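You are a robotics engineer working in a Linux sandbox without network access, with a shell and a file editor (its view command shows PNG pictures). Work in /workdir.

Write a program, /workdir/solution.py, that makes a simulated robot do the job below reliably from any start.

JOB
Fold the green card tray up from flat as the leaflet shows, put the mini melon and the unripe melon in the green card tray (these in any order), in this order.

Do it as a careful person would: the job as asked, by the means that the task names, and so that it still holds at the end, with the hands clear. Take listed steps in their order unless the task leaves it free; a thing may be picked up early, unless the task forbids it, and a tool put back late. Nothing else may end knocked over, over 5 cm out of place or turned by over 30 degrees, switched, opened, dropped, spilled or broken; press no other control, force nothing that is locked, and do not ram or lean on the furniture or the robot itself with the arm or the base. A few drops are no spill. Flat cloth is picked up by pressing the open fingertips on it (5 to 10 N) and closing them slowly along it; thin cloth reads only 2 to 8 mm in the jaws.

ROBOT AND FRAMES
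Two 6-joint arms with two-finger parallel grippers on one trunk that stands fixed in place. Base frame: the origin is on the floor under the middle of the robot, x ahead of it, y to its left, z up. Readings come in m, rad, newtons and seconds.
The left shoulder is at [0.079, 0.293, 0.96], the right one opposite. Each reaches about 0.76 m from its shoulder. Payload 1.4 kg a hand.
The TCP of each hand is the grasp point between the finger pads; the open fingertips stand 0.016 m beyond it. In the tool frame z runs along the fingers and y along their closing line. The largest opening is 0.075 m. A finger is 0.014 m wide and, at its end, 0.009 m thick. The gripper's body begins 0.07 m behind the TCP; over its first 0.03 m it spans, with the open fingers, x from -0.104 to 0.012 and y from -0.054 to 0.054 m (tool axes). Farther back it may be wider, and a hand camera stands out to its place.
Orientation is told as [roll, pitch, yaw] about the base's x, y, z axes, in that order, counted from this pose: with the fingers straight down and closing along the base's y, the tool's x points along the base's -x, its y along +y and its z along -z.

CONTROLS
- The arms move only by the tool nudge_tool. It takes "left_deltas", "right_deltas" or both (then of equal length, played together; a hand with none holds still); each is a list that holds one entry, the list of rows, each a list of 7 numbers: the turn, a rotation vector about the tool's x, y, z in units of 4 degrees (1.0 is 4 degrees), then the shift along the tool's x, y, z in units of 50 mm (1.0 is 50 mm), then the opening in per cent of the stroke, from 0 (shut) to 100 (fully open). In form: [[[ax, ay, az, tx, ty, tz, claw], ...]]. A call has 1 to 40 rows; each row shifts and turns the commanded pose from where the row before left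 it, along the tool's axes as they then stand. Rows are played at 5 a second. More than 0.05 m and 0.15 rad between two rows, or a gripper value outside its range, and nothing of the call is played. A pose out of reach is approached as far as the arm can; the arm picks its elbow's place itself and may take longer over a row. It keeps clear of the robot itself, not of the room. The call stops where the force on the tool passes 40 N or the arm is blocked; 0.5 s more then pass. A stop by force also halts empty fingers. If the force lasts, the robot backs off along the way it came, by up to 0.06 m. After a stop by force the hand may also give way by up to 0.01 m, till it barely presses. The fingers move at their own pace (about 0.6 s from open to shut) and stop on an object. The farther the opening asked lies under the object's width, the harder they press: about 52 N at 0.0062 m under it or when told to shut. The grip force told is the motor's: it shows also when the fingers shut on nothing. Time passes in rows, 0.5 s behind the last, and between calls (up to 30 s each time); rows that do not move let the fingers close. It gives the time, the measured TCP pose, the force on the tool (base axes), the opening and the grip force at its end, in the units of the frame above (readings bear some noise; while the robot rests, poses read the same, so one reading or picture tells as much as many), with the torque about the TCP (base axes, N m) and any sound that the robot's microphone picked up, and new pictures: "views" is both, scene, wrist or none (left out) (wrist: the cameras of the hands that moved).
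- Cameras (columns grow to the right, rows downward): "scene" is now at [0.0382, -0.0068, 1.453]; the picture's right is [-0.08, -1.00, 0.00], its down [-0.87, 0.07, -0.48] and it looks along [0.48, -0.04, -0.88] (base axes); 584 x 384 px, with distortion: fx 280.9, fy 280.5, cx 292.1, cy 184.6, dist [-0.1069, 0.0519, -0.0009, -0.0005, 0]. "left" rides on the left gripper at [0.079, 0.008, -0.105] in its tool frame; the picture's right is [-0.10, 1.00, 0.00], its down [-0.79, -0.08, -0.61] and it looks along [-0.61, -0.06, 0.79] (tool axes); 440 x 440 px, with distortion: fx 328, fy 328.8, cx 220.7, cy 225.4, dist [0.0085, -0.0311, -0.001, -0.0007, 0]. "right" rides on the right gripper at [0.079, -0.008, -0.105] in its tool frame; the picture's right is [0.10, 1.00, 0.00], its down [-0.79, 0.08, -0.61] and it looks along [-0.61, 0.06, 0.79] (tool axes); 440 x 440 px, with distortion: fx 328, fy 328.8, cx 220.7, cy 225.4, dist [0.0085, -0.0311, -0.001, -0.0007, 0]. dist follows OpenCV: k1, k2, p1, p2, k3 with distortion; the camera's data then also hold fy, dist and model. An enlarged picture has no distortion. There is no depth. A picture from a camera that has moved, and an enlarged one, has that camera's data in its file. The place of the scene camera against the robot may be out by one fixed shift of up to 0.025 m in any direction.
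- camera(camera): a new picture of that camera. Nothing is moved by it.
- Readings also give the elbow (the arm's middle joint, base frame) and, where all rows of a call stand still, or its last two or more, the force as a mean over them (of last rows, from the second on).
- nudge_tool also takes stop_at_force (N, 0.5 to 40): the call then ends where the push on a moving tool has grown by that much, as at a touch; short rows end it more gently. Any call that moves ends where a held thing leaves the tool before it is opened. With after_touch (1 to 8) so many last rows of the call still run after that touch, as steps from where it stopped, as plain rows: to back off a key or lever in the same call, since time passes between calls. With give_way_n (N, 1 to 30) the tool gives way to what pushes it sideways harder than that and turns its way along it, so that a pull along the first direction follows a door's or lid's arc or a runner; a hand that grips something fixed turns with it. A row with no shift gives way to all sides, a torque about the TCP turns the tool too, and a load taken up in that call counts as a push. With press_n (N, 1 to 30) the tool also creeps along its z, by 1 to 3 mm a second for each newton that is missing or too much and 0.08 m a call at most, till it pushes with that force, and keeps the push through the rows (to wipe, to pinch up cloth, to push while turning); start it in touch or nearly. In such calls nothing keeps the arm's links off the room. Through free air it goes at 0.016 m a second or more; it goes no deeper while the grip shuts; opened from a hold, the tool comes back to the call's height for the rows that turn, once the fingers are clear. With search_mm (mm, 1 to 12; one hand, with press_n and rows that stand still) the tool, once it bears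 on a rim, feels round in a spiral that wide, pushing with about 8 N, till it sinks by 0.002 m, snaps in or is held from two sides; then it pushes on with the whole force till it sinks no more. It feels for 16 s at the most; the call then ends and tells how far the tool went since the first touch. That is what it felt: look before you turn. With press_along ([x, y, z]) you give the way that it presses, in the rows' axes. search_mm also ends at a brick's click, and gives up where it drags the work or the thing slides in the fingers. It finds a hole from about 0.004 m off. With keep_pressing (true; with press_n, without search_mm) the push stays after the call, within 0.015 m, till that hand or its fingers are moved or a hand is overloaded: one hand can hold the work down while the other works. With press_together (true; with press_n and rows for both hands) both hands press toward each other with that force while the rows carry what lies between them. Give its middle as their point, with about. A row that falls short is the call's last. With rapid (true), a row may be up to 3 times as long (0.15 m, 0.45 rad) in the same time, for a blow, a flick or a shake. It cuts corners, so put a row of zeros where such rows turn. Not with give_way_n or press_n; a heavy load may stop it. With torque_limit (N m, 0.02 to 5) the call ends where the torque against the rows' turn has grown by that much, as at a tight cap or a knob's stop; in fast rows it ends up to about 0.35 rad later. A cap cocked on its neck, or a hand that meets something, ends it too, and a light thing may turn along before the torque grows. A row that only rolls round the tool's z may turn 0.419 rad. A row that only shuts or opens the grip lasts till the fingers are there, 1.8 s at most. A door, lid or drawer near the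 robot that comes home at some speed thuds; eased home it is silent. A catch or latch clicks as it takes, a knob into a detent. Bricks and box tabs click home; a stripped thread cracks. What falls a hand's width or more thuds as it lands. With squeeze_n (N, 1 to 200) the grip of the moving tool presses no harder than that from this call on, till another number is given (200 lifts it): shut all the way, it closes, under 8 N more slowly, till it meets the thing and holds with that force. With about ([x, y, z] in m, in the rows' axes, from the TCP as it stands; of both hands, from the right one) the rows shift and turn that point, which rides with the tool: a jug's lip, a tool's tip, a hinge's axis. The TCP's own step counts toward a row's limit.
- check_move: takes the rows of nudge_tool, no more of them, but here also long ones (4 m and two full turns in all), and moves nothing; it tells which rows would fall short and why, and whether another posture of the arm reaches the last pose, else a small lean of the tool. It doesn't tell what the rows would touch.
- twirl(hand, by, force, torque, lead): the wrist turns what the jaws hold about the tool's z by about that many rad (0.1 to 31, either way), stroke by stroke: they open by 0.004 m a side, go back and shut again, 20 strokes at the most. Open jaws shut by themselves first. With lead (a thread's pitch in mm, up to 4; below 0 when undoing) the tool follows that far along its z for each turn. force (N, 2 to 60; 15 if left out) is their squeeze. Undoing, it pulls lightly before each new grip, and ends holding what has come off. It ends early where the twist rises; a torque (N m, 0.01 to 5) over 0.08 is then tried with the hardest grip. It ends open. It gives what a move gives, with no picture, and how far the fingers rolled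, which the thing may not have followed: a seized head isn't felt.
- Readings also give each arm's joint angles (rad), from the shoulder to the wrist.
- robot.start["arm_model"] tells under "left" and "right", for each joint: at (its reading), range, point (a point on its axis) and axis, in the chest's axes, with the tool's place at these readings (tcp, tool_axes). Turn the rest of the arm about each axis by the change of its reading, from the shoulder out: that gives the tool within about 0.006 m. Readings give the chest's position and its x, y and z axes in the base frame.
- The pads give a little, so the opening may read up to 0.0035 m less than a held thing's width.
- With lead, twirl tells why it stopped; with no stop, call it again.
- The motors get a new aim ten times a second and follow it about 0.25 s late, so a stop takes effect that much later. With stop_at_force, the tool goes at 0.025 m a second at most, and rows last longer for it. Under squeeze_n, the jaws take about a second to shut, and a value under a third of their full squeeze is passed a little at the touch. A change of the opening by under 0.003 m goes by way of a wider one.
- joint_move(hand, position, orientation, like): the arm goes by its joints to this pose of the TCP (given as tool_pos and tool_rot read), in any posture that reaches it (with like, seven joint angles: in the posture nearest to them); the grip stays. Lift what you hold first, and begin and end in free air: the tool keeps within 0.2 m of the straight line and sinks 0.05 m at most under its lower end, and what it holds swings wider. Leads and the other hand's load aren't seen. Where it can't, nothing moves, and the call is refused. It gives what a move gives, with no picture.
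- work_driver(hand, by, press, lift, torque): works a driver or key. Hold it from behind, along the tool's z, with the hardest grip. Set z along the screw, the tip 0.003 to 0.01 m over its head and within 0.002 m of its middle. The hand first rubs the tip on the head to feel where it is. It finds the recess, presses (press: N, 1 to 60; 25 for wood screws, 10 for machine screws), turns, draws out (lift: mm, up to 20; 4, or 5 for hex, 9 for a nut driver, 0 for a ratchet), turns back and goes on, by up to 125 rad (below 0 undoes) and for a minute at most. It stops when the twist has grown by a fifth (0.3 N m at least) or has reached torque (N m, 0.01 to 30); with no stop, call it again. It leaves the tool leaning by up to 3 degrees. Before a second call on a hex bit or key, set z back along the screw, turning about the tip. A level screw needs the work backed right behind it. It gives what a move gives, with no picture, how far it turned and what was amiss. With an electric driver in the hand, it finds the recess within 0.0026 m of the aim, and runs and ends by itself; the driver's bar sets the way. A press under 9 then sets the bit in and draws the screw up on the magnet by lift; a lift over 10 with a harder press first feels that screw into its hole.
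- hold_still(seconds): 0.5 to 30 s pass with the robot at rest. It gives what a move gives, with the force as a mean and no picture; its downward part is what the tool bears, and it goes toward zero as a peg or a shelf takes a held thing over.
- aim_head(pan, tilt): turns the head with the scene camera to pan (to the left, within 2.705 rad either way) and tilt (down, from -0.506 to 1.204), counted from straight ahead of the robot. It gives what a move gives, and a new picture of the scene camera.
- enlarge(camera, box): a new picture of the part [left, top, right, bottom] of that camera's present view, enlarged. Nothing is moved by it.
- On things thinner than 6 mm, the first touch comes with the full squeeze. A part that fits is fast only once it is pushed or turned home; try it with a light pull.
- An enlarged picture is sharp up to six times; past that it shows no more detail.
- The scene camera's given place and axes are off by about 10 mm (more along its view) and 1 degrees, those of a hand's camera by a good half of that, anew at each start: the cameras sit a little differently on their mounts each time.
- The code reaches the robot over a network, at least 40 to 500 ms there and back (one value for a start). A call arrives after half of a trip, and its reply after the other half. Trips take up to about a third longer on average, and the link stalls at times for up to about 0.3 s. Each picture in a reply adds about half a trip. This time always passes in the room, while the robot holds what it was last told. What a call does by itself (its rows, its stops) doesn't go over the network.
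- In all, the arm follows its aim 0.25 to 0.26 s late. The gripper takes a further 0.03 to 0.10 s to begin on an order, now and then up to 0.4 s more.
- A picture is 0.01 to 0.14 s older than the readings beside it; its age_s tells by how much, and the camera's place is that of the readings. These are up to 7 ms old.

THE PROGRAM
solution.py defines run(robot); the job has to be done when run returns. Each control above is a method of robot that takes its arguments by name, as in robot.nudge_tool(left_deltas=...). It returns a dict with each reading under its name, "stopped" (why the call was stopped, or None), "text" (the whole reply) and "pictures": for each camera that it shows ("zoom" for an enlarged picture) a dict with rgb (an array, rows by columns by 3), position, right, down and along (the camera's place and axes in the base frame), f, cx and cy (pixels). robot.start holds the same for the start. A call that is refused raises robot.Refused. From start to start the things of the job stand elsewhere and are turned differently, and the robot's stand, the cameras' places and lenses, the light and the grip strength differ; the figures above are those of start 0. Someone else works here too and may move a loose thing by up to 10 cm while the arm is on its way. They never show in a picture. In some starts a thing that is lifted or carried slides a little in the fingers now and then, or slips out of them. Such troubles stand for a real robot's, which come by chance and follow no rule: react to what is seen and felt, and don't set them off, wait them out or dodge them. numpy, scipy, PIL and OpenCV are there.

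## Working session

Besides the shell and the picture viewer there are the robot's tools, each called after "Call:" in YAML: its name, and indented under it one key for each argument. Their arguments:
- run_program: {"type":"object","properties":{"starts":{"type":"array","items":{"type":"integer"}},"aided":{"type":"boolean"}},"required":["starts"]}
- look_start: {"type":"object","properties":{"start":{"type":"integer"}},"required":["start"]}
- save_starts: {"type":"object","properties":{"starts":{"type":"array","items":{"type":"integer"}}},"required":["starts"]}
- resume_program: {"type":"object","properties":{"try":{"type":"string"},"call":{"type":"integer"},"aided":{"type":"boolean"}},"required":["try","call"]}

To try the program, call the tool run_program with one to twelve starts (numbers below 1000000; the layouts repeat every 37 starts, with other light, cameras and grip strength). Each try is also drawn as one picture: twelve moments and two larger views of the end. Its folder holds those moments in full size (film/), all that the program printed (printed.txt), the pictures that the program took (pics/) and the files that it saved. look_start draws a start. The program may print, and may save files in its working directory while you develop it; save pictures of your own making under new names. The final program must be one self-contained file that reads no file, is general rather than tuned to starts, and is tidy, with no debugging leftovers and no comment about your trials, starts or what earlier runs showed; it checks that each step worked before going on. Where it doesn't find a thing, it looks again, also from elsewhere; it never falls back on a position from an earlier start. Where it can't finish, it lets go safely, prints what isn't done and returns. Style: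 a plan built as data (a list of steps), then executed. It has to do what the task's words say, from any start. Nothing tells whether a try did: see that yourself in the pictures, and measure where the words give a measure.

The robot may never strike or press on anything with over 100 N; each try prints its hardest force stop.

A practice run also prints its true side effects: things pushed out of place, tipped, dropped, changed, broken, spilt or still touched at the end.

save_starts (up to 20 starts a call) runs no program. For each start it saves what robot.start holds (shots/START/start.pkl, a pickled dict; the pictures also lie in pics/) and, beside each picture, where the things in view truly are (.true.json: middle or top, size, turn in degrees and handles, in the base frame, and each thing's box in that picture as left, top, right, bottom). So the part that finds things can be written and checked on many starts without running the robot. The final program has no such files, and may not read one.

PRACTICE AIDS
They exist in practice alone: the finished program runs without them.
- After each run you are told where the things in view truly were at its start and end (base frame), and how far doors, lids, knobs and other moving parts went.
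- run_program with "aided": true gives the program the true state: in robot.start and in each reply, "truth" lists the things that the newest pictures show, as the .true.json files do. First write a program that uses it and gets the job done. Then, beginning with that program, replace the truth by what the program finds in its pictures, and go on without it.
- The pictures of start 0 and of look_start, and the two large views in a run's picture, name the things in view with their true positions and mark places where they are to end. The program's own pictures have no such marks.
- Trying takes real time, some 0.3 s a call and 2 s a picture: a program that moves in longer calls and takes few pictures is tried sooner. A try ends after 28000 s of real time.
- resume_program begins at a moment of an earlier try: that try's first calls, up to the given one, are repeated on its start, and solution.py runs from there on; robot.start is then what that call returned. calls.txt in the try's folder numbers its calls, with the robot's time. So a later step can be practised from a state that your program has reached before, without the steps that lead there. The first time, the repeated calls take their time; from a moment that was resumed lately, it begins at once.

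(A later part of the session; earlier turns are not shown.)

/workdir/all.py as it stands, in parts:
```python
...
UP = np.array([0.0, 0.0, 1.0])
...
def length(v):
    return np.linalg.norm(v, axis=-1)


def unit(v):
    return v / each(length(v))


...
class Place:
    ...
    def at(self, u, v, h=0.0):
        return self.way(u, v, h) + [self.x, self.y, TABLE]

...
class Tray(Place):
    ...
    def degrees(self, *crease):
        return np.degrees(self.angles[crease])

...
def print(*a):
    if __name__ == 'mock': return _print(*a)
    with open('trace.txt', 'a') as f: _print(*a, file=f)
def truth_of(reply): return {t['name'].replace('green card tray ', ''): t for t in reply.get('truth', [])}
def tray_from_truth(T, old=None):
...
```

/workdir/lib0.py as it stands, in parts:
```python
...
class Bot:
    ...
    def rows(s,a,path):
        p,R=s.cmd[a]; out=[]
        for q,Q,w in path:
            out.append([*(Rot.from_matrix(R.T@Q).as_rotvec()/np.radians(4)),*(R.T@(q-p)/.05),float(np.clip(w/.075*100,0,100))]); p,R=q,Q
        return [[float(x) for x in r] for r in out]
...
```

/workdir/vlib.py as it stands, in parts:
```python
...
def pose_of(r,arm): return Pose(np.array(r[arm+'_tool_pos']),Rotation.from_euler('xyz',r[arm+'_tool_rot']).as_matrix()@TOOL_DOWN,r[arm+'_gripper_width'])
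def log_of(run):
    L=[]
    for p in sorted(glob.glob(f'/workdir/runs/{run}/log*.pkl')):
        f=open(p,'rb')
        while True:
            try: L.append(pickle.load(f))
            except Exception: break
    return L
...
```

View /workdir/v/a.png

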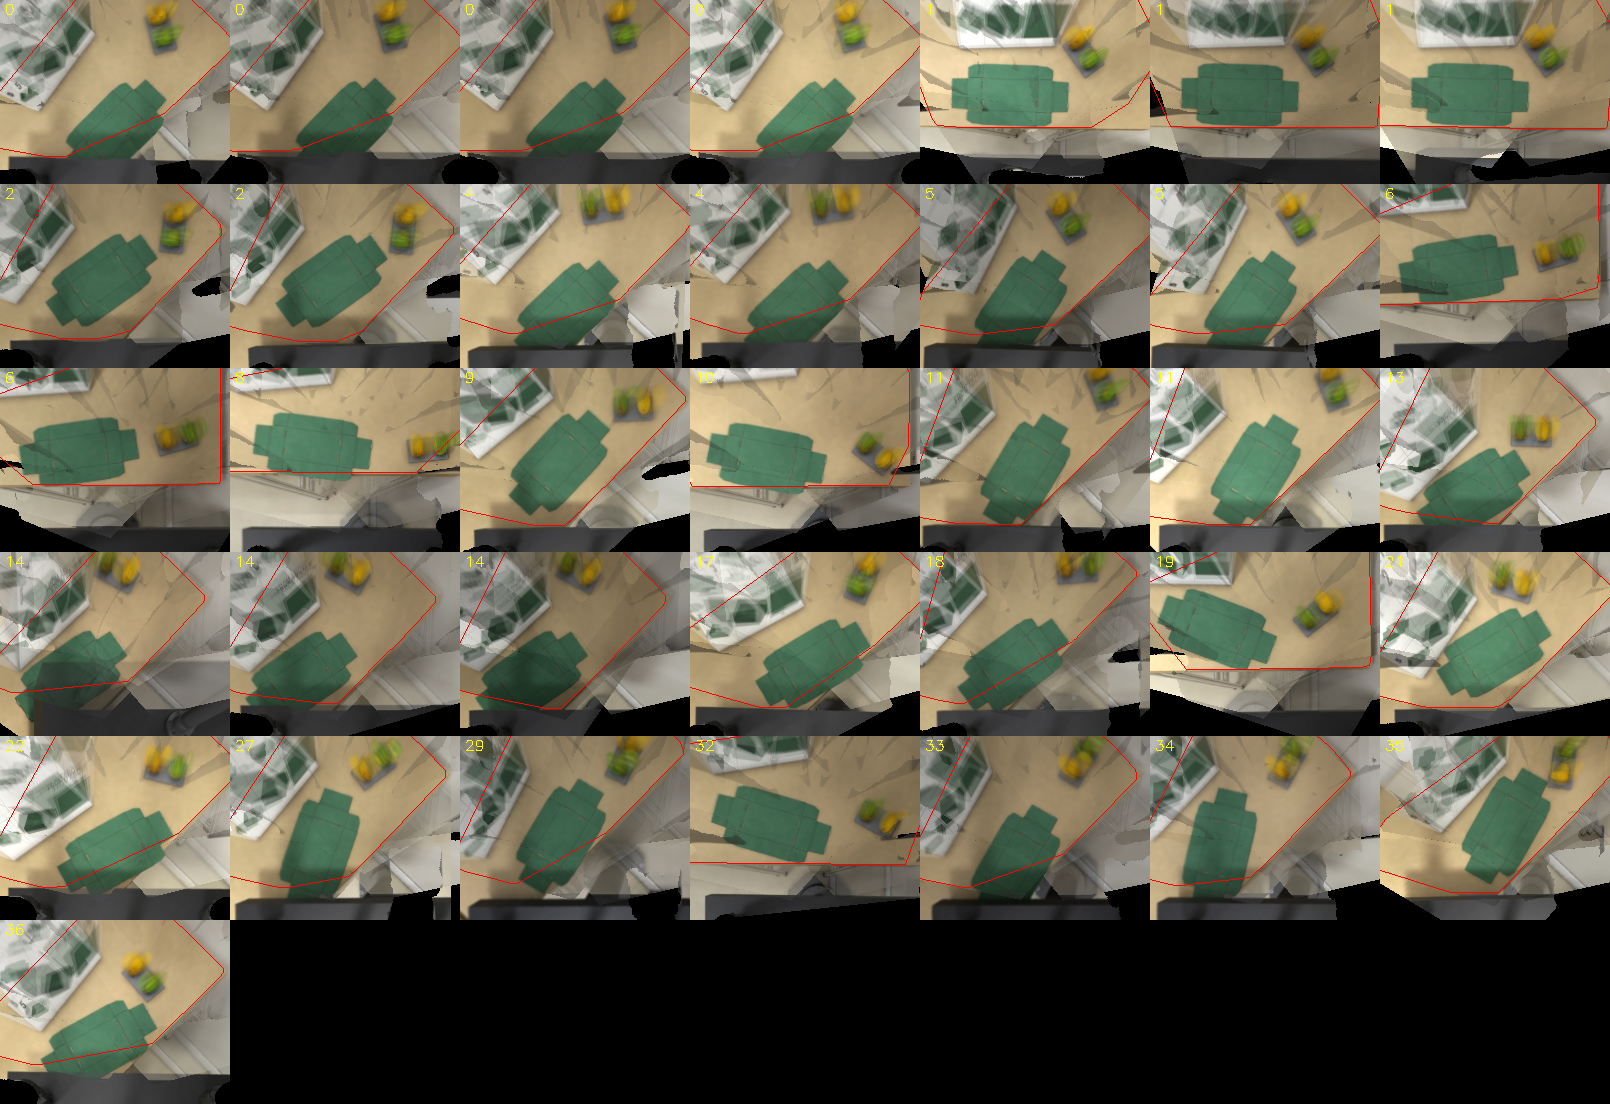

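```bash
cd /workdir && cat > t42.py <<'E'
from vlib import *
for d in sorted(glob.glob('runs/054_start*')):
    run=d[5:]; L=log_of(run); true=None; prev=None; pend=None
    for it in L:
        if it[0]=='call':
            r=it[4]; k=it[3]
            if it[5] and (T:=truth_of(r)) and 'green card tray' in T:
                true=tray_from_truth(T,true)
                if pend:
                    t0,cmd,got,F,z,arm=pend; w=unit(cmd*[1,1,0]); s=np.cross(UP,w); m=true.at(0,0)-t0.at(0,0)
                    print(run[9:],arm[0],f"cmd {length(cmd)*1e3:.0f} tip {got@w*1e3:.0f},{got@s*1e3:.0f} tray {m@w*1e3:.0f},{m@s*1e3:.0f} spin {np.degrees(true.yaw-t0.yaw):.0f} F {F@w:.0f},{F@s:.0f},{F[2]:.0f} lean {z@w:.2f},{z@s:.2f}"); pend=None
            if k.get('press_n')==10 and not k.get('keep_pressing'):
                arm='left' if 'left_deltas' in k else 'right'; P0=pose_of(prev,arm); rows=np.array(k[arm+'_deltas'][0])
                pend=(true,P0.R@rows[:,3:6].sum(0)*.05,pose_of(r,arm).tip-P0.tip,np.array(r[arm+'_wrist_force']),P0.R[:,2],arm)
            prev=r
E
python3 t42.py
```

```text
39 l cmd 84 tip 50,9 tray 38,4 spin 0 F -6,1,19 lean -0.14,0.00
39 l cmd 91 tip 66,2 tray 56,-1 spin -1 F -8,4,10 lean -0.14,0.00
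46 l cmd 93 tip 67,2 tray 50,1 spin -2 F -6,3,10 lean -0.14,-0.00
47 l cmd 133 tip 109,6 tray 83,3 spin 0 F -6,3,14 lean -0.14,-0.00
47 l cmd 92 tip 75,0 tray 64,1 spin -1 F -5,-3,8 lean -0.13,-0.00
59 l cmd 91 tip 63,-3 tray 58,-4 spin -1 F -9,1,9 lean -0.14,-0.00
64 l cmd 55 tip 33,5 tray 26,3 spin 1 F -6,1,8 lean -0.13,0.00
69 l cmd 132 tip 111,5 tray 88,1 spin -1 F -5,1,11 lean -0.14,0.00
69 l cmd 90 tip 73,0 tray 58,-1 spin -1 F -4,1,10 lean -0.14,0.00
72 l cmd 108 tip 65,-4 tray 55,-5 spin 0 F -5,1,10 lean -0.13,0.00
74 l cmd 148 tip 120,1 tray 98,2 spin 1 F -6,2,9 lean -0.14,-0.00
75 l cmd 66 tip 39,-5 tray 30,-1 spin 0 F -8,-2,10 lean 0.00,-0.00
75 l cmd 93 tip 53,-3 tray 30,-0 spin 0 F -6,1,9 lean -0.14,-0.01
75 l cmd 66 tip 39,1 tray 29,3 spin 1 F -9,-2,10 lean 0.00,-0.00
75 l cmd 85 tip 50,8 tray 41,7 spin 0 F -6,-1,7 lean -0.14,0.00
75 l cmd 91 tip 66,2 tray 54,-1 spin -1 F -7,3,10 lean -0.14,-0.00
75 l cmd 54 tip 36,-4 tray 26,-3 spin 0 F -5,-4,8 lean -0.14,0.00
80 l cmd 92 tip 62,5 tray 57,5 spin -4 F -6,2,10 lean -0.14,-0.00
80 l cmd 66 tip 31,-7 tray 25,-4 spin 1 F -7,0,8 lean -0.14,-0.00
80 l cmd 84 tip 67,-4 tray 56,-4 spin 0 F -6,-1,10 lean -0.14,0.00
88 l cmd 158 tip 126,-6 tray 103,-5 spin 0 F -7,-1,10 lean -0.14,-0.00
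88 l cmd 67 tip 42,2 tray 36,5 spin 0 F -6,-0,8 lean -0.14,0.00
```

```bash
cd /workdir && ls && wc -l src/*.py && cat mk.sh && cat ed.py
```

```text
__pycache__
all.py
body.py
cmap.py
col.py
crop.py
dev.py
e1.py
e2.py
e3.py
e4.py
e5.py
e6.py
e7.py
e8.py
e9.py
ed.py
errs.pkl
geo.py
leaf.pkl
lib0.py
m1.out
mk.sh
mock.out
mock.py
mock_all.txt
mont.py
old
p.out
pics
runs
sh.py
shots
sol_full.py
solution.py
src
start0
surveys
t.py
t1.py
t10.py
t11.py
t12.py
t13.py
t14.py
t15.py
t16.py
t17.py
t18.py
t19.py
t2.py
t20.py
t21.py
t22.py
t23.py
t24.py
t25.py
t26.py
t27.py
t28.py
t29.py
t3.py
t30.py
t31.py
t32.py
t33.py
t34.py
t35.py
t36.py
t37.py
t38.py
t39.py
t4.py
t40.py
t41.py
t42.py
t5.py
t6.py
t7.py
t8.py
t9.py
tab.py
top.py
tr.py
tr.sh
tr2.py
v
vlib.py
   227 src/a_arm.py
   110 src/b_tray.py
   101 src/c_rig.py
   486 src/d_plan.py
   489 src/e_see.py
   605 src/f_steps.py
   132 src/g_run.py
  2150 total
#!/bin/bash
cd /workdir; cat src/*.py "$@" > solution.py; python3 -m py_compile solution.py; cat src/*.py dev.py > sol_full.py
class F:
    def __init__(s,p): s.p='/workdir/'+p; s.t=open(s.p).read()
    def __enter__(s): return s
    def __exit__(s,e,*a):
        if e is None: open(s.p,'w').write(s.t)
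    def swap(s,old,new):
        assert s.t.count(old)==1,(s.t.count(old),old); s.t=s.t.replace(old,new)
    def between(s,a,b,new):
        assert s.t.count(a)==1,(s.t.count(a),a)
        i=s.t.index(a); j=s.t.index(b,i) if b else len(s.t); s.t=s.t[:i]+new+s.t[j:]
```

```bash
cd /workdir && cat src/a_arm.py src/b_tray.py
```

```text
"""Folds a roll-end card tray up from its flat blank and puts two melons into it."""
from collections import Counter
from contextlib import suppress
from dataclasses import dataclass, field, replace
from functools import partial
from itertools import islice, product
from typing import Callable

import cv2
import numpy as np
from scipy.optimize import least_squares
from scipy.spatial.transform import Rotation

# ------------------------------------------------------------------ geometry
# Vectors lie along an array's last axis, so most functions here take one item or many.

UP = np.array([0.0, 0.0, 1.0])
TOOL_DOWN = np.diag([-1.0, 1.0, -1.0])
TABLE = 0.740


class StepFailed(Exception):
    """A step could not be carried out."""


def each(values):
    """Numbers, made ready to scale as many vectors."""
    return np.asarray(values)[..., None]


def dot(a, b):
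    return (a * b).sum(-1)


def length(v):
    return np.linalg.norm(v, axis=-1)


def unit(v):
    return v / each(length(v))


def turn(vector):
    """Rotation matrix of a rotation vector."""
    return cv2.Rodrigues(np.asarray(vector, float))[0]


def turn_vector(matrix):
    return Rotation.from_matrix(matrix).as_rotvec()


def heading(angle):
    return np.stack([np.cos(angle), np.sin(angle), np.zeros_like(angle)], -1)


def axes(z, x):
    """Tool axes with the fingers along z and the camera's side as near to x as can be."""
    z = unit(z)
    x = unit(x - z * each(dot(x, z)))
    return np.stack([x, np.cross(z, x), z], -1)


# ------------------------------------------------------------------ the arms

ARMS = ("left", "right")
OTHER = {"left": "right", "right": "left"}
MIRROR = {"left": -1, "right": 1}
ARM_BASE = {"left": np.array([0.06, 0.3, 0.96]), "right": np.array([0.06, -0.3, 0.96])}
SHOULDER, UPPER_ARM, FOREARM, WRIST, ELBOW_BEND = 0.02, 0.264, 0.2523, 0.0741, 0.24
WRIST_TO_TCP = np.array([0.0441, 0.0, 0.1662])
JOINT_LOW = np.array([-2.583, -1.536, ELBOW_BEND + 0.1, -1.536, 0.035, -2.01])
JOINT_HIGH = np.array([3.019, 2.059, 3.054, 1.536, 3.107, 2.01])
JOINT_STIFFNESS = np.array([200.0, 200.0, 200.0, 20.0, 20.0, 20.0])
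FINGERTIP = np.array([0.0, 0.0, 0.016])
FINGER_WIDTH, FINGER_THICKNESS, FULL_OPENING = 0.014, 0.009, 0.075


@dataclass
class Pose:
    """Place and axes of a hand's TCP, and the opening of its jaws."""
    p: np.ndarray
    R: np.ndarray
    opening: float = 0.0

    def shifted(self, by):
        return Pose(self.p + by, self.R, self.opening)

    def opened(self, opening):
        return Pose(self.p, self.R, opening)

    @property
    def tip(self):
        return self.p + self.R @ FINGERTIP


def joints_for(arm, pose):
    """The six joint angles that give a pose; not numbers where it is too far."""
    wrist = pose.p - pose.R @ WRIST_TO_TCP - ARM_BASE[arm]
    swing = np.arctan2(wrist[..., 1], wrist[..., 0])
    out, z = heading(swing), pose.R[..., 2]
    yaw = np.arcsin(np.clip(dot(z, heading(swing + np.pi / 2)), -1, 1))
    pitch = np.arctan2(dot(z, out), z[..., 2]) % (2 * np.pi)
    ahead = dot(wrist, out) - SHOULDER - WRIST * np.sin(pitch)
    above = wrist[..., 2] - WRIST * np.cos(pitch)
    cosine = (ahead ** 2 + above ** 2 - UPPER_ARM ** 2 - FOREARM ** 2) / (2 * UPPER_ARM * FOREARM)
    elbow = np.arccos(np.where(np.abs(cosine) <= 1, cosine, np.nan))
    shoulder = np.arctan2(ahead, above) - np.arctan2(FOREARM * np.sin(elbow), UPPER_ARM + FOREARM * cosine)
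    unrolled = out * each(np.cos(pitch)) - UP * each(np.sin(pitch))
    roll = np.arctan2(-dot(unrolled, pose.R[..., 1]), dot(unrolled, pose.R[..., 0]))
    m = MIRROR[arm]
    return np.stack([m * swing, shoulder, elbow + ELBOW_BEND, pitch - shoulder - elbow - ELBOW_BEND,
                     np.pi / 2 - m * yaw, m * roll], -1)


def joint_room(q):
    """How far the nearest joint is from the end of its range."""
    return np.nan_to_num(np.minimum(q - JOINT_LOW, JOINT_HIGH - q).min(-1), nan=-1.0)


def spare_reach(q):
    """About how much farther the arm could stretch."""
    return 0.0645 * ((q[..., 2] - ELBOW_BEND) ** 2 - (JOINT_LOW[2] - ELBOW_BEND) ** 2)


def chain(arm, q, opening=0.0):
    """The pose at these joint angles, with a point on each joint's axis and the axes."""
    m, q = MIRROR[arm], np.moveaxis(q, -1, 0)
    out, side = heading(m * q[0]), heading(m * q[0] + np.pi / 2)

    def link(angle):
        return out * each(np.sin(angle)) + UP * each(np.cos(angle))

    pitch, yaw, roll = q[1] + q[2] + q[3], each(m * (np.pi / 2 - q[4])), each(m * q[5])
    shoulder = ARM_BASE[arm] + SHOULDER * out
    elbow = shoulder + UPPER_ARM * link(q[1])
    wrist = elbow + FOREARM * link(q[1] + q[2] - ELBOW_BEND)
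    centre = wrist + WRIST * link(pitch)
    unrolled, z = link(pitch + np.pi / 2), link(pitch) * np.cos(yaw) + side * np.sin(yaw)
    R = axes(z, unrolled * np.cos(roll) + np.cross(z, unrolled) * np.sin(roll))
    return (Pose(centre + R @ WRIST_TO_TCP, R, opening),
            np.stack([shoulder - SHOULDER * out, shoulder, elbow, wrist, centre, centre]),
            np.stack([m * np.cross(out, side), side, side, side, m * unrolled, m * z]))


def pushing_joints(arm, pose, force):
    """The aim under which the soft joints hold this pose and push with the fingertips."""
    q = joints_for(arm, pose)
    _, points, directions = chain(arm, q)
    return q + np.moveaxis(dot(directions, np.cross(pose.tip - points, force)), 0, -1) / JOINT_STIFFNESS


def pushing(arm, pose, force):
    q = pushing_joints(arm, pose, force)
    return pose if np.isnan(q).any() else chain(arm, q, pose.opening)[0]


def raised(arm, q, height):
    """Joint angles on the way up till the fingertips are this high: straight up, else by the shoulder alone."""
    way, pose = [q], chain(arm, q)[0]
    while pose.tip[2] < height and len(way) < 12:
        q = joints_for(arm, pose.shifted(UP * 0.025))
        way.append(q if joint_room(q) > 0.05 else way[-1] - [0, 0.05, 0, 0, 0, 0])
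        pose = chain(arm, way[-1])[0]
    return way


def joint_way(corners):
    """Joint angles in small steps along straight lines between the corners."""
    way = [corners[0]]
    for a, b in zip(corners, corners[1:]):
        count = int(np.ceil(np.abs((b - a) / [0.08, 0.08, 0.1, 0.12, 0.12, 0.13]).max()))
        way += [a + (b - a) * (k + 1) / count for k in range(count)]
    return np.array(way)


def ball_row(start, end, radius, count):
    centres = np.linspace(start, end, count, axis=-2)
    return np.concatenate([centres, np.full_like(centres[..., :1], radius)], -1)


FINGER_BALLS = np.vstack([ball_row((0, 0.0045, 0.010), (0, 0.0045, -0.012), 0.007, 3),
                          ball_row((-0.008, 0.0085, -0.025), (-0.008, 0.0135, -0.06), 0.014, 3),
                          ball_row((-0.02, 0.0075, -0.018), (-0.09, 0.0135, -0.06), 0.012, 5)])
HAND_BALLS = np.vstack([FINGER_BALLS, FINGER_BALLS * [1, -1, 1, 1],
                        *(ball_row((-0.089, y, -0.085), (-0.003, y, -0.085), 0.017, 5) for y in (-0.039, 0, 0.039)),
                        ball_row((0.02, 0, -0.1), (0.06, 0, -0.105), 0.008, 4), [[0.083, 0, -0.11, 0.02]],
                        ball_row((-0.044, 0, -0.11), (-0.044, 0, -0.166), 0.036, 3)])
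FINGERS_END, HAND_END = 2 * len(FINGER_BALLS), len(HAND_BALLS)
BALL_SIDES = np.sign(HAND_BALLS[:, 1]) * (np.arange(HAND_END) < FINGERS_END)


def arm_balls(arm, q, opening):
    """Balls (x, y, z, radius) that fill the arm: first the fingers, then the hand's body and the links."""
    pose, (_, shoulder, elbow, wrist, centre, _), directions = chain(arm, q)
    local = HAND_BALLS[:, :3] + each(each(opening) * BALL_SIDES) * [0, 0.5, 0]
    hand = pose.p[..., None, :] + local @ np.swapaxes(pose.R, -1, -2)
    along = unit(wrist - elbow)
    knee = elbow + 0.06 * (along * np.sin(ELBOW_BEND) + np.cross(along, directions[1]) * np.cos(ELBOW_BEND))
    return np.concatenate([np.concatenate([hand, np.ones_like(hand[..., :1]) * HAND_BALLS[:, 3:]], -1),
                           ball_row(centre, centre - 0.072 * MIRROR[arm] * directions[4], 0.036, 3),
                           ball_row(centre, wrist, 0.04, 3), ball_row(wrist, knee, 0.04, 8),
                           ball_row(knee, elbow, 0.051, 2), ball_row(elbow, shoulder, 0.04, 7)], -2)


def ball_gaps(a, b):
    """The gap of each ball in a to each in b."""
    square = each(dot(a[..., :3], a[..., :3])) + dot(b[:, :3], b[:, :3]) - 2 * a[..., :3] @ b[:, :3].T
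    return np.sqrt(np.maximum(square, 0)) - a[..., 3:] - b[:, 3]


def gap_between(a, b):
    """The least gap of each set of balls in a to the set b."""
    return ball_gaps(a, b).min((-2, -1))


def overhang(R, lead):
    """The angle by which the leading side of the shut fingers hangs over; a card's edge sticks under it."""
    edges = R @ np.array([(x, y, -1) for x in (0, -1) for y in (-0.27, 0.27)]).T
    return np.arctan2(lead @ edges, UP @ edges).max(-1)


def touching(point, R, lead, thickness):
    """The pose in which a fingertip this thick reaches down to a point's height and, along lead, just up to it."""
    below, ahead = (each(np.abs(way @ R[..., :2]) @ [FINGER_WIDTH / 2, thickness / 2]) for way in (UP, lead))
    return Pose(point - R @ FINGERTIP + UP * below - lead * ahead, R, np.zeros(R.shape[:-2]))


# ------------------------------------------------------------------ the tray
# Tray axes: u along its length, v across, h up. A side is -1 or +1 along u (an end) or v (a long wall).

CARD = 0.003
SIDES = (-1, 1)
HALF_LENGTH, HALF_WIDTH, EAR_HINGE = 0.1233, 0.069, 0.120
WALL, OUTER, STRIP, INNER = 0.0634, 0.063, 0.0068, 0.0595
EAR_OUTLINE = np.array([(0, 0.0025), (0.062, 0.0025), (0.062, 0.047), (0.039, 0.059), (0, 0.0617)])
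KEPT_SHARE = 0.6  # of the angle to which a crease is held for a while
CREASES = ([("wall", s) for s in SIDES] + [("ear", e, s) for e in SIDES for s in SIDES]
           + [(name, e) for name in ("outer", "inner") for e in SIDES])


def rectangle(depth, half_width):
    return np.array([(0, -half_width), (depth, -half_width), (depth, half_width), (0, half_width)])


@dataclass
class Place:
    """Where a thing lies on the table, and the direction of its length."""
    x: float
    y: float
    yaw: float

    def way(self, u, v, h=0.0):
        c, s = np.cos(self.yaw), np.sin(self.yaw)
        return np.array([c * u - s * v, s * u + c * v, h])

    def at(self, u, v, h=0.0):
        return self.way(u, v, h) + [self.x, self.y, TABLE]

    def local(self, points):
        return (points - self.at(0, 0)) @ turn(UP * self.yaw)

    def shifted(self, by, spin=0.0):
        return replace(self, x=self.x + by[0], y=self.y + by[1], yaw=self.yaw + spin)

    def toward(self, goal, share):
        return self.shifted(share * (goal.at(0, 0) - self.at(0, 0)), share * (goal.yaw - self.yaw))

    def distance_to(self, other):
        """About how far its corners lie from the other's."""
        return np.hypot(self.x - other.x, self.y - other.y) + 0.12 * abs(self.yaw - other.yaw)


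@dataclass
class Tray(Place):
    """The tray, with the angle of each crease; "inner" is the sum of an end wall's two top creases."""
    angles: dict = field(default_factory=lambda: dict.fromkeys(CREASES, 0.0))

    @classmethod
    def of(cls, numbers):
        return cls(*numbers[:3], dict(zip(CREASES, numbers[3:])))

    def numbers(self):
        return np.array([self.x, self.y, self.yaw, *(self.angles[crease] for crease in CREASES)])

    def folded(self, changes):
        return replace(self, angles={**self.angles, **changes})

    def degrees(self, *crease):
        return np.degrees(self.angles[crease])

    def closed(self, end):
        return self.degrees("outer", end) > 78 and self.degrees("inner", end) > 160

    def loose_creases(self):
        """The creases that have been bent and that no closed end locks."""
        open_ends = [end for end in SIDES if not self.closed(end)]
        creases = [("wall", side) for side in SIDES if len(open_ends) == 2] + [("ear", end, side) for end in open_ends for side in SIDES]
        flaps = [(name, end) for end in open_ends for name in ("outer", "inner") if self.degrees("outer", end) > 12]
        return [crease for crease in creases if abs(self.degrees(*crease)) > 8] + flaps

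    def panels(self):
        """For each panel: a point on its hinge, the way away from the hinge, the way along it, and its outline."""
        found = {"floor": (self.at(-HALF_LENGTH, 0, CARD / 2), self.way(1, 0), self.way(0, 1),
                           rectangle(2 * HALF_LENGTH, HALF_WIDTH))}
        for s in SIDES:
            angle = self.angles["wall", s]
            rising, inward = self.way(0, s * np.cos(angle), np.sin(angle)), self.way(0, -s * np.sin(angle), np.cos(angle))
            hinge = self.at(0, s * HALF_WIDTH, CARD / 2)
            found["wall", s] = hinge, rising, self.way(1, 0), rectangle(WALL, EAR_HINGE)
            for e in SIDES:
                angle = self.angles["ear", e, s]
                found["ear", e, s] = (hinge + self.way(e * EAR_HINGE, 0),
                                      self.way(e, 0) * np.cos(angle) + inward * np.sin(angle), rising, EAR_OUTLINE)
        for e in SIDES:
            hinge, angle = self.at(e * HALF_LENGTH, 0, CARD / 2), self.angles["outer", e]
            for name, depth, half in (("outer", OUTER, 0.0705), ("strip", STRIP, 0.0645), ("inner", INNER, 0.0645)):
                rising = self.way(e * np.cos(angle), 0, np.sin(angle))
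                found[name, e] = hinge, rising, self.way(0, 1), rectangle(depth, half)
                hinge, angle = hinge + depth * rising, angle + self.angles["inner", e] / 2
        return found

    def corners(self):
        return np.vstack([hinge + outline @ [rising, along] for hinge, rising, along, outline in self.panels().values()])

    def room_for(self, balls, ignoring=()):
        """Each ball's gap to the nearest panel that is not ignored."""
        gaps = []
        for name, (hinge, rising, along, outline) in self.panels().items():
            if name not in ignoring:
                local = (balls[..., :3] - hinge) @ np.column_stack([rising, along, np.cross(rising, along)])
                gaps.append(length(local - np.clip(local, [*outline.min(0), 0], [*outline.max(0), 0])))
        return np.min(gaps, 0) - balls[..., 3] - CARD / 2


PLACE_FOR_WALLS, PLACE_FOR_ENDS = Tray(0.41, 0.08, np.radians(-55)), Tray(0.42, 0.03, np.radians(-80))  # where the arms work best
```

```bash
cd /workdir && cat src/c_rig.py && sed -n 1,260p src/d_plan.py
```

```text
# ------------------------------------------------------------------ the robot

ROW_SHIFT, ROW_TURN, ROWS_A_CALL = 0.045, 0.135, 40


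def numbers(values):
    return [float(value) for value in values]


class Rig:
    """The robot, its newest readings, and the pose that each hand was last told."""

    def __init__(self, robot):
        self.robot, self.reply, self.clicks = robot, robot.start, 0
        self.told = {arm: self.pose(arm) for arm in ARMS}
        self.unsure = set(ARMS)

    def pose(self, arm):
        R = Rotation.from_euler("xyz", self.reply[arm + "_tool_rot"]).as_matrix() @ TOOL_DOWN
        return Pose(np.array(self.reply[arm + "_tool_pos"]), R, self.reply[arm + "_gripper_width"])

    def joints(self, arm):
        return np.delete(self.reply[arm + "_joint angles"], 2)

    def load(self, arm):
        """The upward force on a hand."""
        return self.reply[arm + "_wrist_force"][2]

    def balls(self, arm):
        return arm_balls(arm, self.joints(arm), self.pose(arm).opening)

    def all_balls(self):
        return np.vstack([self.balls(arm) for arm in ARMS])

    def call(self, control, **arguments):
        try:
            self.reply = {**self.reply, "stopped": None, "heard": "", **getattr(self.robot, control)(**arguments)}
        except self.robot.Refused as refusal:
            raise StepFailed(f"{control} was refused: {refusal}") from None
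        self.clicks += str(self.reply["heard"]).count("click")
        return self.reply

    def play(self, arm, goals, step=ROW_SHIFT, **options):
        """Takes a hand through the poses in straight lines, and tells whether it was stopped."""
        poses = [self.told[arm]]
        for goal in goals:
            start = poses[-1]
            shift, spin = goal.p - start.p, turn_vector(start.R.T @ goal.R)
            count = int(np.ceil(max(np.linalg.norm(shift) / step, np.linalg.norm(spin) / ROW_TURN, 1)))
            poses += [Pose(start.p + t * shift, start.R @ turn(t * spin), start.opening + t * (goal.opening - start.opening))
                      for t in np.arange(1, count + 1) / count]
        rows = [numbers([*turn_vector(a.R.T @ b.R) / np.radians(4), *a.R.T @ (b.p - a.p) / 0.05,
                         np.clip(100 * b.opening / FULL_OPENING, 0, 100)]) for a, b in zip(poses, poses[1:])]
        for first in range(0, len(rows), ROWS_A_CALL):
            if self.call("nudge_tool", **{arm + "_deltas": [rows[first:first + ROWS_A_CALL]]}, **options)["stopped"]:
                self.told[arm] = self.pose(arm).opened(poses[min(first + ROWS_A_CALL, len(rows))].opening)
                self.unsure.update(ARMS)
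                return True
        self.told[arm] = poses[-1]
        return False

    def move(self, arm, goals, step=ROW_SHIFT, **options):
        """The same, for a way on which nothing should stop the hand."""
        if self.play(arm, goals, step, **options):
            raise StepFailed(f"the {arm} hand was stopped: {self.reply['stopped']}")

    def astray(self, arm):
        """Whether a hand in free air is off its aim, as after rows that the robot left out."""
        pose, told = self.pose(arm), self.told[arm]
        return length(pose.p - told.p) > 0.008 or length(turn_vector(pose.R.T @ told.R)) > 0.05

    def resettle(self, arm):
        """After a stop or a press the robot's own aim for the hand is not known; this sets it anew, in free air."""
        if arm in self.unsure or self.astray(arm):
            self.told[arm] = pose = self.pose(arm).opened(self.told[arm].opening)
            with suppress(StepFailed):
                self.call("joint_move", hand=arm, position=numbers(pose.p), like=self.reply[arm + "_joint angles"],
                          orientation=numbers(Rotation.from_matrix(pose.R @ TOOL_DOWN).as_euler("xyz")))
                self.unsure.discard(arm)

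    def touch_down(self, arm, pose, above):
        """Lowers a hand toward a pose and on, till it bears on something; gives the height of the touch, if any."""
        self.move(arm, [pose.shifted(UP * above)], step=0.01)
        free = min(self.load(arm), 2.5)
        for depth in np.arange(0.008 - above, 0.016, 0.005):
            self.move(arm, [pose.shifted(-UP * depth)], step=0.005)
            if self.load(arm) > free + 4:
                return self.pose(arm).p[2] + 0.25 * (self.pose(arm).p[2] - self.told[arm].p[2] - 0.0015)
        return None

    def bear_down(self, arm, force):
        """A hand that touches presses straight down, by stages so as not to overshoot, and keeps on till it is moved."""
        for stage in (*np.arange(max(self.load(arm), 0) + 9, force - 3, 8), force):
            self.play(arm, [self.told[arm]] * 5, press_n=float(stage), keep_pressing=True, press_along=numbers(-self.told[arm].R[2]))
            self.told[arm] = self.pose(arm).opened(self.told[arm].opening)
        self.unsure.add(arm)

    def wait(self, seconds):
        self.call("hold_still", seconds=seconds)


# ------------------------------------------------------------------ strokes, and postures for them

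DEPTH = 0.015  # how far a fingertip reaches past the edge of the card that it pushes
ARM_GAP = 0.04  # by the balls; any nearer and the robot holds its arms apart
SHOULDER_PLATE = np.array([[-0.2, -0.47, 0.79], [0.162, 0.47, 0.875]])
MELON_LONG, MELON_WIDE = 0.0395, 0.027  # half axes
REST_LONG, REST_WIDE, REST_TOP = 0.086, 0.05, 0.004  # half sides, and thickness
EAR_AIM, ROLLED, ROLLED_BEFORE = 158, 152, 88  # degrees
SPARE_WAYPOINTS, ROLL_FORCE = 4, 4
NO_SHIFT = [(np.zeros(3), 0)]
LEADING_ROLLS = [(90, 0), (120, 0.1), (150, 0.1), (180, 0), (210, 0.1), (240, 0.1), (270, 0)]


@dataclass
class Waypoint:
    """Where the shut fingertips meet the card, the way they lead, and their push on it."""
    point: np.ndarray
    lead: np.ndarray = field(default_factory=lambda: np.zeros(3))
    force: np.ndarray = field(default_factory=lambda: np.zeros(3))

    def pose(self, R):
        return touching(self.point, R, self.lead, 2 * FINGER_THICKNESS)


@dataclass
class Pinch(Waypoint):
    """The same for one finger, while the other stands so far outward, to back a wall from outside."""
    span: float = 0.0

    def pose(self, R):
        finger, outward = touching(self.point, R, self.lead, FINGER_THICKNESS), -self.lead
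        across = R[..., 1] * each(np.sign(R[..., 1] @ outward))
        pad = finger.tip + across * FINGER_THICKNESS / 2
        corner = FINGER_WIDTH / 2 * np.abs(R[..., 0] @ outward) + DEPTH * np.maximum(R[..., 2] @ outward, 0)
        opening = np.clip((self.span + corner - (pad - self.point) @ outward) / (across @ outward), 0, FULL_OPENING)
        return Pose(finger.p + across * each(FINGER_THICKNESS + opening) / 2, R, opening)


@dataclass
class Grip(Waypoint):
    """The jaws round a point that lies at offset in the tool's axes; what they hold has turned by spin since the stroke began."""
    opening: float = 0.0
    offset: tuple = (0.0, 0.0, 0.0)
    spin: float = 0.0

    def pose(self, R):
        R = turn(UP * self.spin) @ R
        return Pose(self.point - R @ self.offset, R, np.full(R.shape[:-2], self.opening))


@dataclass
class Grasp(Grip):
    """The same round a melon with this long axis. A lower finger passes close by it, to keep off the ground."""
    axis: np.ndarray = None

    def pose(self, R):
        width = 2 * np.sqrt(MELON_WIDE ** 2 + (MELON_LONG ** 2 - MELON_WIDE ** 2) * (R[..., 1] @ self.axis) ** 2)
        bias = np.maximum((self.opening - width) / 2 - 0.005, 0) * np.clip(R[..., 2, 1] / 0.6, -1, 1)
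        return Pose(super().pose(R).p + R[..., 1] * each(bias), R, np.maximum(self.opening, width))


@dataclass
class Stroke:
    """One push on a panel, and the ways to set the hand for it, each a list of (choice, cost).

    Shifts move the whole path; leans tilt the top of the hand outward and sideways; rolls turn its camera
    side from outward, in degrees. The hand keeps clear of the trays, but for the panels that it touches.
    The toll is a further cost, of the tool's axes; the slack is the reach that the arm should have to spare.
    """
    path: list
    outward: np.ndarray
    shifts: list
    back_leans: list
    side_leans: list
    rolls: list
    trays: list
    touches: tuple = ()
    margin: float = 0.002
    toll: Callable = lambda R: 0
    slack: float = 0.015

    def options(self):
        choices = list(product(self.shifts, self.back_leans, self.side_leans, self.rolls))
        shift, back, side, roll = (np.array([choice[k][0] for choice in choices]) for k in range(4))
        along, roll = np.cross(UP, self.outward), each(np.radians(roll))
        R = axes(-UP - each(back) * self.outward - each(side) * along, self.outward * np.cos(roll) + along * np.sin(roll))
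        return R, shift, np.array([sum(cost for _, cost in choice) for choice in choices], float) + self.toll(R)


@dataclass
class Posture:
    """An arm's way to do a stroke: the tool's axes, and the shift of the path."""
    arm: str
    R: np.ndarray
    shift: np.ndarray
    path: list

    def shifted(self, by):
        return replace(self, shift=self.shift + by)

    def pose(self, index):
        return self.path[index].pose(self.R).shifted(self.shift)

    def ends(self):
        return [self.pose(0), self.pose(-1)]

    def aims(self):
        return [pushing(self.arm, self.pose(index), way.force) for index, way in enumerate(self.path)]


def both_ways(*choices):
    return sorted({(s * value, cost) for value, cost in choices for s in SIDES})


def along_hinge(outward, *choices):
    return [(np.cross(UP, outward) * place, cost) for place, cost in both_ways(*choices)]


def hold_down(tray, spots, toward, trays):
    """The holding hand presses on the floor, best pointing a little toward the other hand's push."""
    return Stroke([Waypoint(tray.at(0, 0, CARD))], -toward, [(tray.way(u, v), cost) for u, v, cost in spots],
                  [(0.22, 0), (0.1, 0.5), (-0.05, 1.2)], both_ways((0, 0), (0.15, 0.3)),
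                  [(roll, 0) for roll in range(0, 360, 30)], trays, margin=0.016)


def wall_hold(tray, side, trays):
    spots = [(u, -v * side, 8 * v) for u in (-0.085, -0.045, 0.0, 0.045, 0.085) for v in (0.0, 0.013, 0.026)]
    return hold_down(tray, spots, tray.way(0, side), trays)


def fold_hold(tray, side, trays):
    """The fingers' slanted side is kept out of the way of the wall as it comes over."""
    return replace(wall_hold(tray, side, trays), toll=lambda R: 9 * np.maximum(R[..., 0] @ tray.way(0, -side) - 0.52, 0))


def end_hold(tray, end, trays):
    """The hand may lean far out of the other's way, and come nearer to the other end once that is closed."""
    hold = hold_down(tray, [(-end * u, 0, 60 * u * u) for u in (0, 0.04, 0.08)], tray.way(end, 0), trays)
    return replace(hold, back_leans=[*hold.back_leans, (0.33, 1.6)], margin=0.011 if tray.closed(-end) else hold.margin)


def floor_drag(tray, goal):
    """The fingertips on the floor draw the flat tray along. The soft wrist trails, so they are sent a little farther."""
    start, end = tray.at(0, 0, CARD), goal.at(0, 0, CARD)
    path = [Waypoint(point) for point in (*np.linspace(start, end, 4), end + 0.024 * unit(end - start))]
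    return Stroke(path, unit(end - start), [(tray.way(u, 0), abs(u) * 4) for u in (-0.08, -0.04, 0, 0.04, 0.08)],
                  [(0, 0.1), (0.14, 0), (0.27, 0.4), (-0.12, 0.7)], both_ways((0, 0), (0.14, 0.2), (0.27, 0.6)),
                  [(roll, 0) for roll in range(0, 360, 45)], [])


def wall_carry(tray, goal, side):
    """The jaws on a standing wall slide and turn the tray; they lean inward, which leaves the crease as it is."""
    path = [Grip(tray.toward(goal, t).at(0, side * HALF_WIDTH, WALL - 0.006), spin=t * (goal.yaw - tray.yaw), opening=0.04)
            for t in np.linspace(0, 1, 9)]
    return Stroke(path, tray.way(0, side), NO_SHIFT, [(-0.08, 0), (-0.16, 0.4)], both_ways((0, 0), (0.2, 0.1), (0.4, 0.4)),
                  [(90, 0), (270, 0)], [])


def edge_lift(tray, crease, inland):
    """The first lift of a flat panel. The fingertips press level on its cut edge, about as hard as would buckle it,
    so that little friction is needed to carry the edge up. They need either table under them or none near."""
    kind, side = crease
    if kind == "wall":
        outward, hinge, reach, presses, top = tray.way(0, side), tray.at(0, side * HALF_WIDTH), WALL, [12, 12.5, 12, 9], 50
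        shifts, touches, care = along_hinge(outward, (0, 0), (0.025, 0), (0.05, 0), (0.08, 0)), (crease,), 1
    else:
        outward, hinge, reach, presses, top = tray.way(side, 0), tray.at(side * HALF_LENGTH, 0), OUTER + STRIP + INNER, [9, 5, 4, 4], 47
        shifts, touches, care = along_hinge(outward, (0, 0)), (("inner", side), ("outer", side)), 0.2
    shifts = [(shift, care * np.interp(inland(hinge + reach * outward + shift), [-0.04, -0.02, 0.01, 0.02, 0.035], [1.3, 3, 3, 0.8, 0]))
              for shift, _ in shifts]
    path = [Waypoint(hinge + reach * outward * np.cos(a) + UP * (reach * np.sin(a) - np.interp(a, [0.3, 1.0], [0, 0.008])), -outward,
                     UP * np.interp(a, [0, 0.15], [0, 1.5]) - outward * np.interp(a, [0, 0.35, 0.6, 1.0], presses))
            for a in np.radians(np.linspace(0, top, 13))]
    return Stroke(path, outward, shifts, [(-0.1, 0), (-0.2, 0.8)], both_ways((0, 0), (0.13, 0.2), (0.26, 0.6)),
                  [(90, 0), (270, 0)], [tray], touches)


def wall_fold(tray, side):
    """A long wall is pushed up and on over, nearly onto the floor; the last waypoints are to spare."""
    outward, hinge, first, path = tray.way(0, side), tray.at(0, side * HALF_WIDTH), tray.angles["wall", side], []
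    for a in (*np.linspace(first, np.radians(148), 20), *np.radians(148 + 4 * np.arange(1, SPARE_WAYPOINTS + 1))):
        if a < np.pi / 2:
            out, height = WALL * np.cos(a) + CARD / 2 * np.sin(a), max(0.002, WALL * np.sin(a) - np.interp(a, [1.1, 1.5], [0.018, DEPTH]))
        else:
            out, height = (WALL - DEPTH) * np.cos(a) + CARD / 2 * np.sin(a), (WALL - DEPTH) * np.sin(a) + CARD / 2 * (1 - np.cos(a))
        edgewise, across = np.interp(a, [0.6, 1.2], [7, 0]), np.interp(a - first, [0, 0.3], [0, 1]) * np.interp(a, [1.2, 1.9], [7, 9.5])
        force = UP * (across * np.cos(a) - edgewise * np.sin(a)) - outward * (edgewise * np.cos(a) + across * np.sin(a))
        path.append(Waypoint(hinge + outward * out + UP * height, -outward, force))
    return Stroke(path, outward, along_hinge(outward, (0, 0), (0.035, 0), (0.07, 0), (0.1, 0.2)),
                  [(0.24, 0), (0.1, 0), (-0.05, 0.2), (-0.18, 0.6)], both_ways((0, 0), (0.2, 0.1), (0.4, 0.5)),
                  [(roll, cost + 0.5 * (120 < roll < 240)) for roll, cost in LEADING_ROLLS],
                  [tray, *(tray.folded({("wall", side): np.radians(angle)}) for angle in (90, 112, 132, 150))], (("wall", side), ("ear", -1, side), ("ear", 1, side)),
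                  toll=lambda R: 16 * np.maximum(overhang(R, -outward) - 0.03, 0) ** 2)


def ear_turn(tray, end, side):
    """An ear is taken nearly onto its long wall; one that was there before and sprang back too far is taken farther.
    The push begins low and far out, or the wall would tip and dig the ear into the flap."""
    crease, path = ("ear", end, side), []
    first = tray.degrees(*crease)
    last = EAR_AIM if first < 45 else min(EAR_AIM + (85 - first) / KEPT_SHARE, 168)
    for angle in np.linspace(first, last, int(abs(last - first) / 8) + 3):
        radius, height = (np.interp(angle, [20, 90], values) for values in ([0.05, 0.04], [0.032, 0.047]))
        hinge, away, rising, _ = tray.folded({crease: np.radians(angle)}).panels()[crease]
        lead = unit(np.cross(UP, away)) * -end * side
        path.append(Waypoint(hinge + away * radius + rising * height - lead * CARD / 2, lead, lead * np.interp(angle - first, [0, 23], [0, 3])))
    return Stroke(path, tray.way(end, 0), NO_SHIFT, both_ways((0, 0), (0.17, 0.1), (0.34, 0.4)),
                  [(0, 0), (end * side * 0.17, 0.3), (end * side * 0.34, 1.0)],
                  [(180 - end * side * twist, abs(twist - 10) / 40) for twist in (-30, -15, 0, 15, 30, 45)], [tray], (crease, ("wall", side)))


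def wall_nudge(tray, side):
    """A long wall that has sagged is pushed upright, till its ears touch the floor."""
    outward, hinge = tray.way(0, side), tray.at(0, side * HALF_WIDTH, CARD / 2)
    path = [Waypoint(hinge + (WALL - DEPTH) * UP * np.sin(a) + outward * (WALL * np.cos(a) + CARD / 2), -outward, -outward * push)
            for a, push in np.linspace((tray.angles["wall", side], 0), (np.radians(95), 3), 5)]
    return Stroke(path, outward, along_hinge(outward, (0.03, 0), (0.065, 0), (0.1, 0)), both_ways((0, 0), (0.17, 0.1), (0.34, 0.4)),
                  both_ways((0, 0), (0.2, 0.1), (0.4, 0.5)), LEADING_ROLLS, [tray], (("wall", side), ("ear", -1, side), ("ear", 1, side)))


def flap_raise(tray, end):
    """An end flap is pushed up by its free edge until the outer wall stands against the ears."""
    outward, hinge, path = tray.way(end, 0), tray.at(end * HALF_LENGTH, 0), []
    first = np.array([tray.angles["outer", end], tray.angles["inner", end]])
    last = np.array([np.radians(92), max(first[1], np.radians(35))])
    for t in np.linspace(0, 1, 20):
        outer, inner = first + t * (last - first)
        start, rising, _, _ = tray.folded({("outer", end): outer, ("inner", end): inner}).panels()["inner", end]
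        edge = start + INNER * rising
        out, height = (edge - hinge) @ outward, edge[2] - TABLE - 0.017
        if rising @ outward < 0:
            out -= 0.017 * (rising @ outward) / rising[2]
        path.append(Waypoint(hinge + outward * (out + CARD / 2) + UP * max(height, 0.0), -outward,
                             outward * -np.interp(t, [0, 0.15, 0.6], [2, 4.5, 2.5])))
    return Stroke(path, outward, NO_SHIFT, [(0.2, 0), (0.08, 0), (-0.05, 0.2), (-0.18, 0.7)],
                  both_ways((0, 0), (0.2, 0.1), (0.4, 0.5)), LEADING_ROLLS,
                  [tray, tray.folded({("outer", end): last[0], ("inner", end): last[1]})],
                  (("outer", end), ("strip", end), ("inner", end)), toll=lambda R: 6 * np.maximum(overhang(R, -outward) - 0.03, 0) ** 2)


def roll_path(tray, end):
    """With open jaws: one finger rolls the inner wall over the ears and most of the way down, the other backs the outer wall."""
    outward, hinge, path = tray.way(end, 0), tray.at(end * HALF_LENGTH, 0), []
    first = tray.angles["outer", end], tray.angles["inner", end]
    standing = np.radians(92), max(first[1], np.radians(35))
    for outer, inner in np.vstack([np.linspace(first, standing, 8, endpoint=False), np.linspace(standing, np.radians([90, ROLLED]), 21)]):
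        start, rising, _, _ = tray.folded({("outer", end): outer, ("inner", end): inner}).panels()["inner", end]
        slope = outer + inner
        face = outward * np.sin(slope) - UP * np.cos(slope)
        point = start + rising * INNER + face * CARD / 2 - (UP if slope < np.pi / 2 else rising) * 0.016
        if slope > np.pi:
            point = point - outward * FINGER_THICKNESS - rising * np.interp(np.degrees(slope), [200, 242], [FINGER_THICKNESS, -0.003])
        span = (hinge - point) @ outward + CARD / 2 + np.interp(slope, np.radians([120, 192, 215]), [0.1, 0.04, 0])
        path.append(Pinch(point, -outward, -face * np.interp(slope, [sum(first), 2.0, 3.3, 3.8], [0, 3, 5, 0]), span))
    return path


def straddle_path(tray, end):
    """For a flap that has been rolled before: the jaws come down astride it, the outer finger stands it up,
    and the inner one draws the free edge down by friction."""
```

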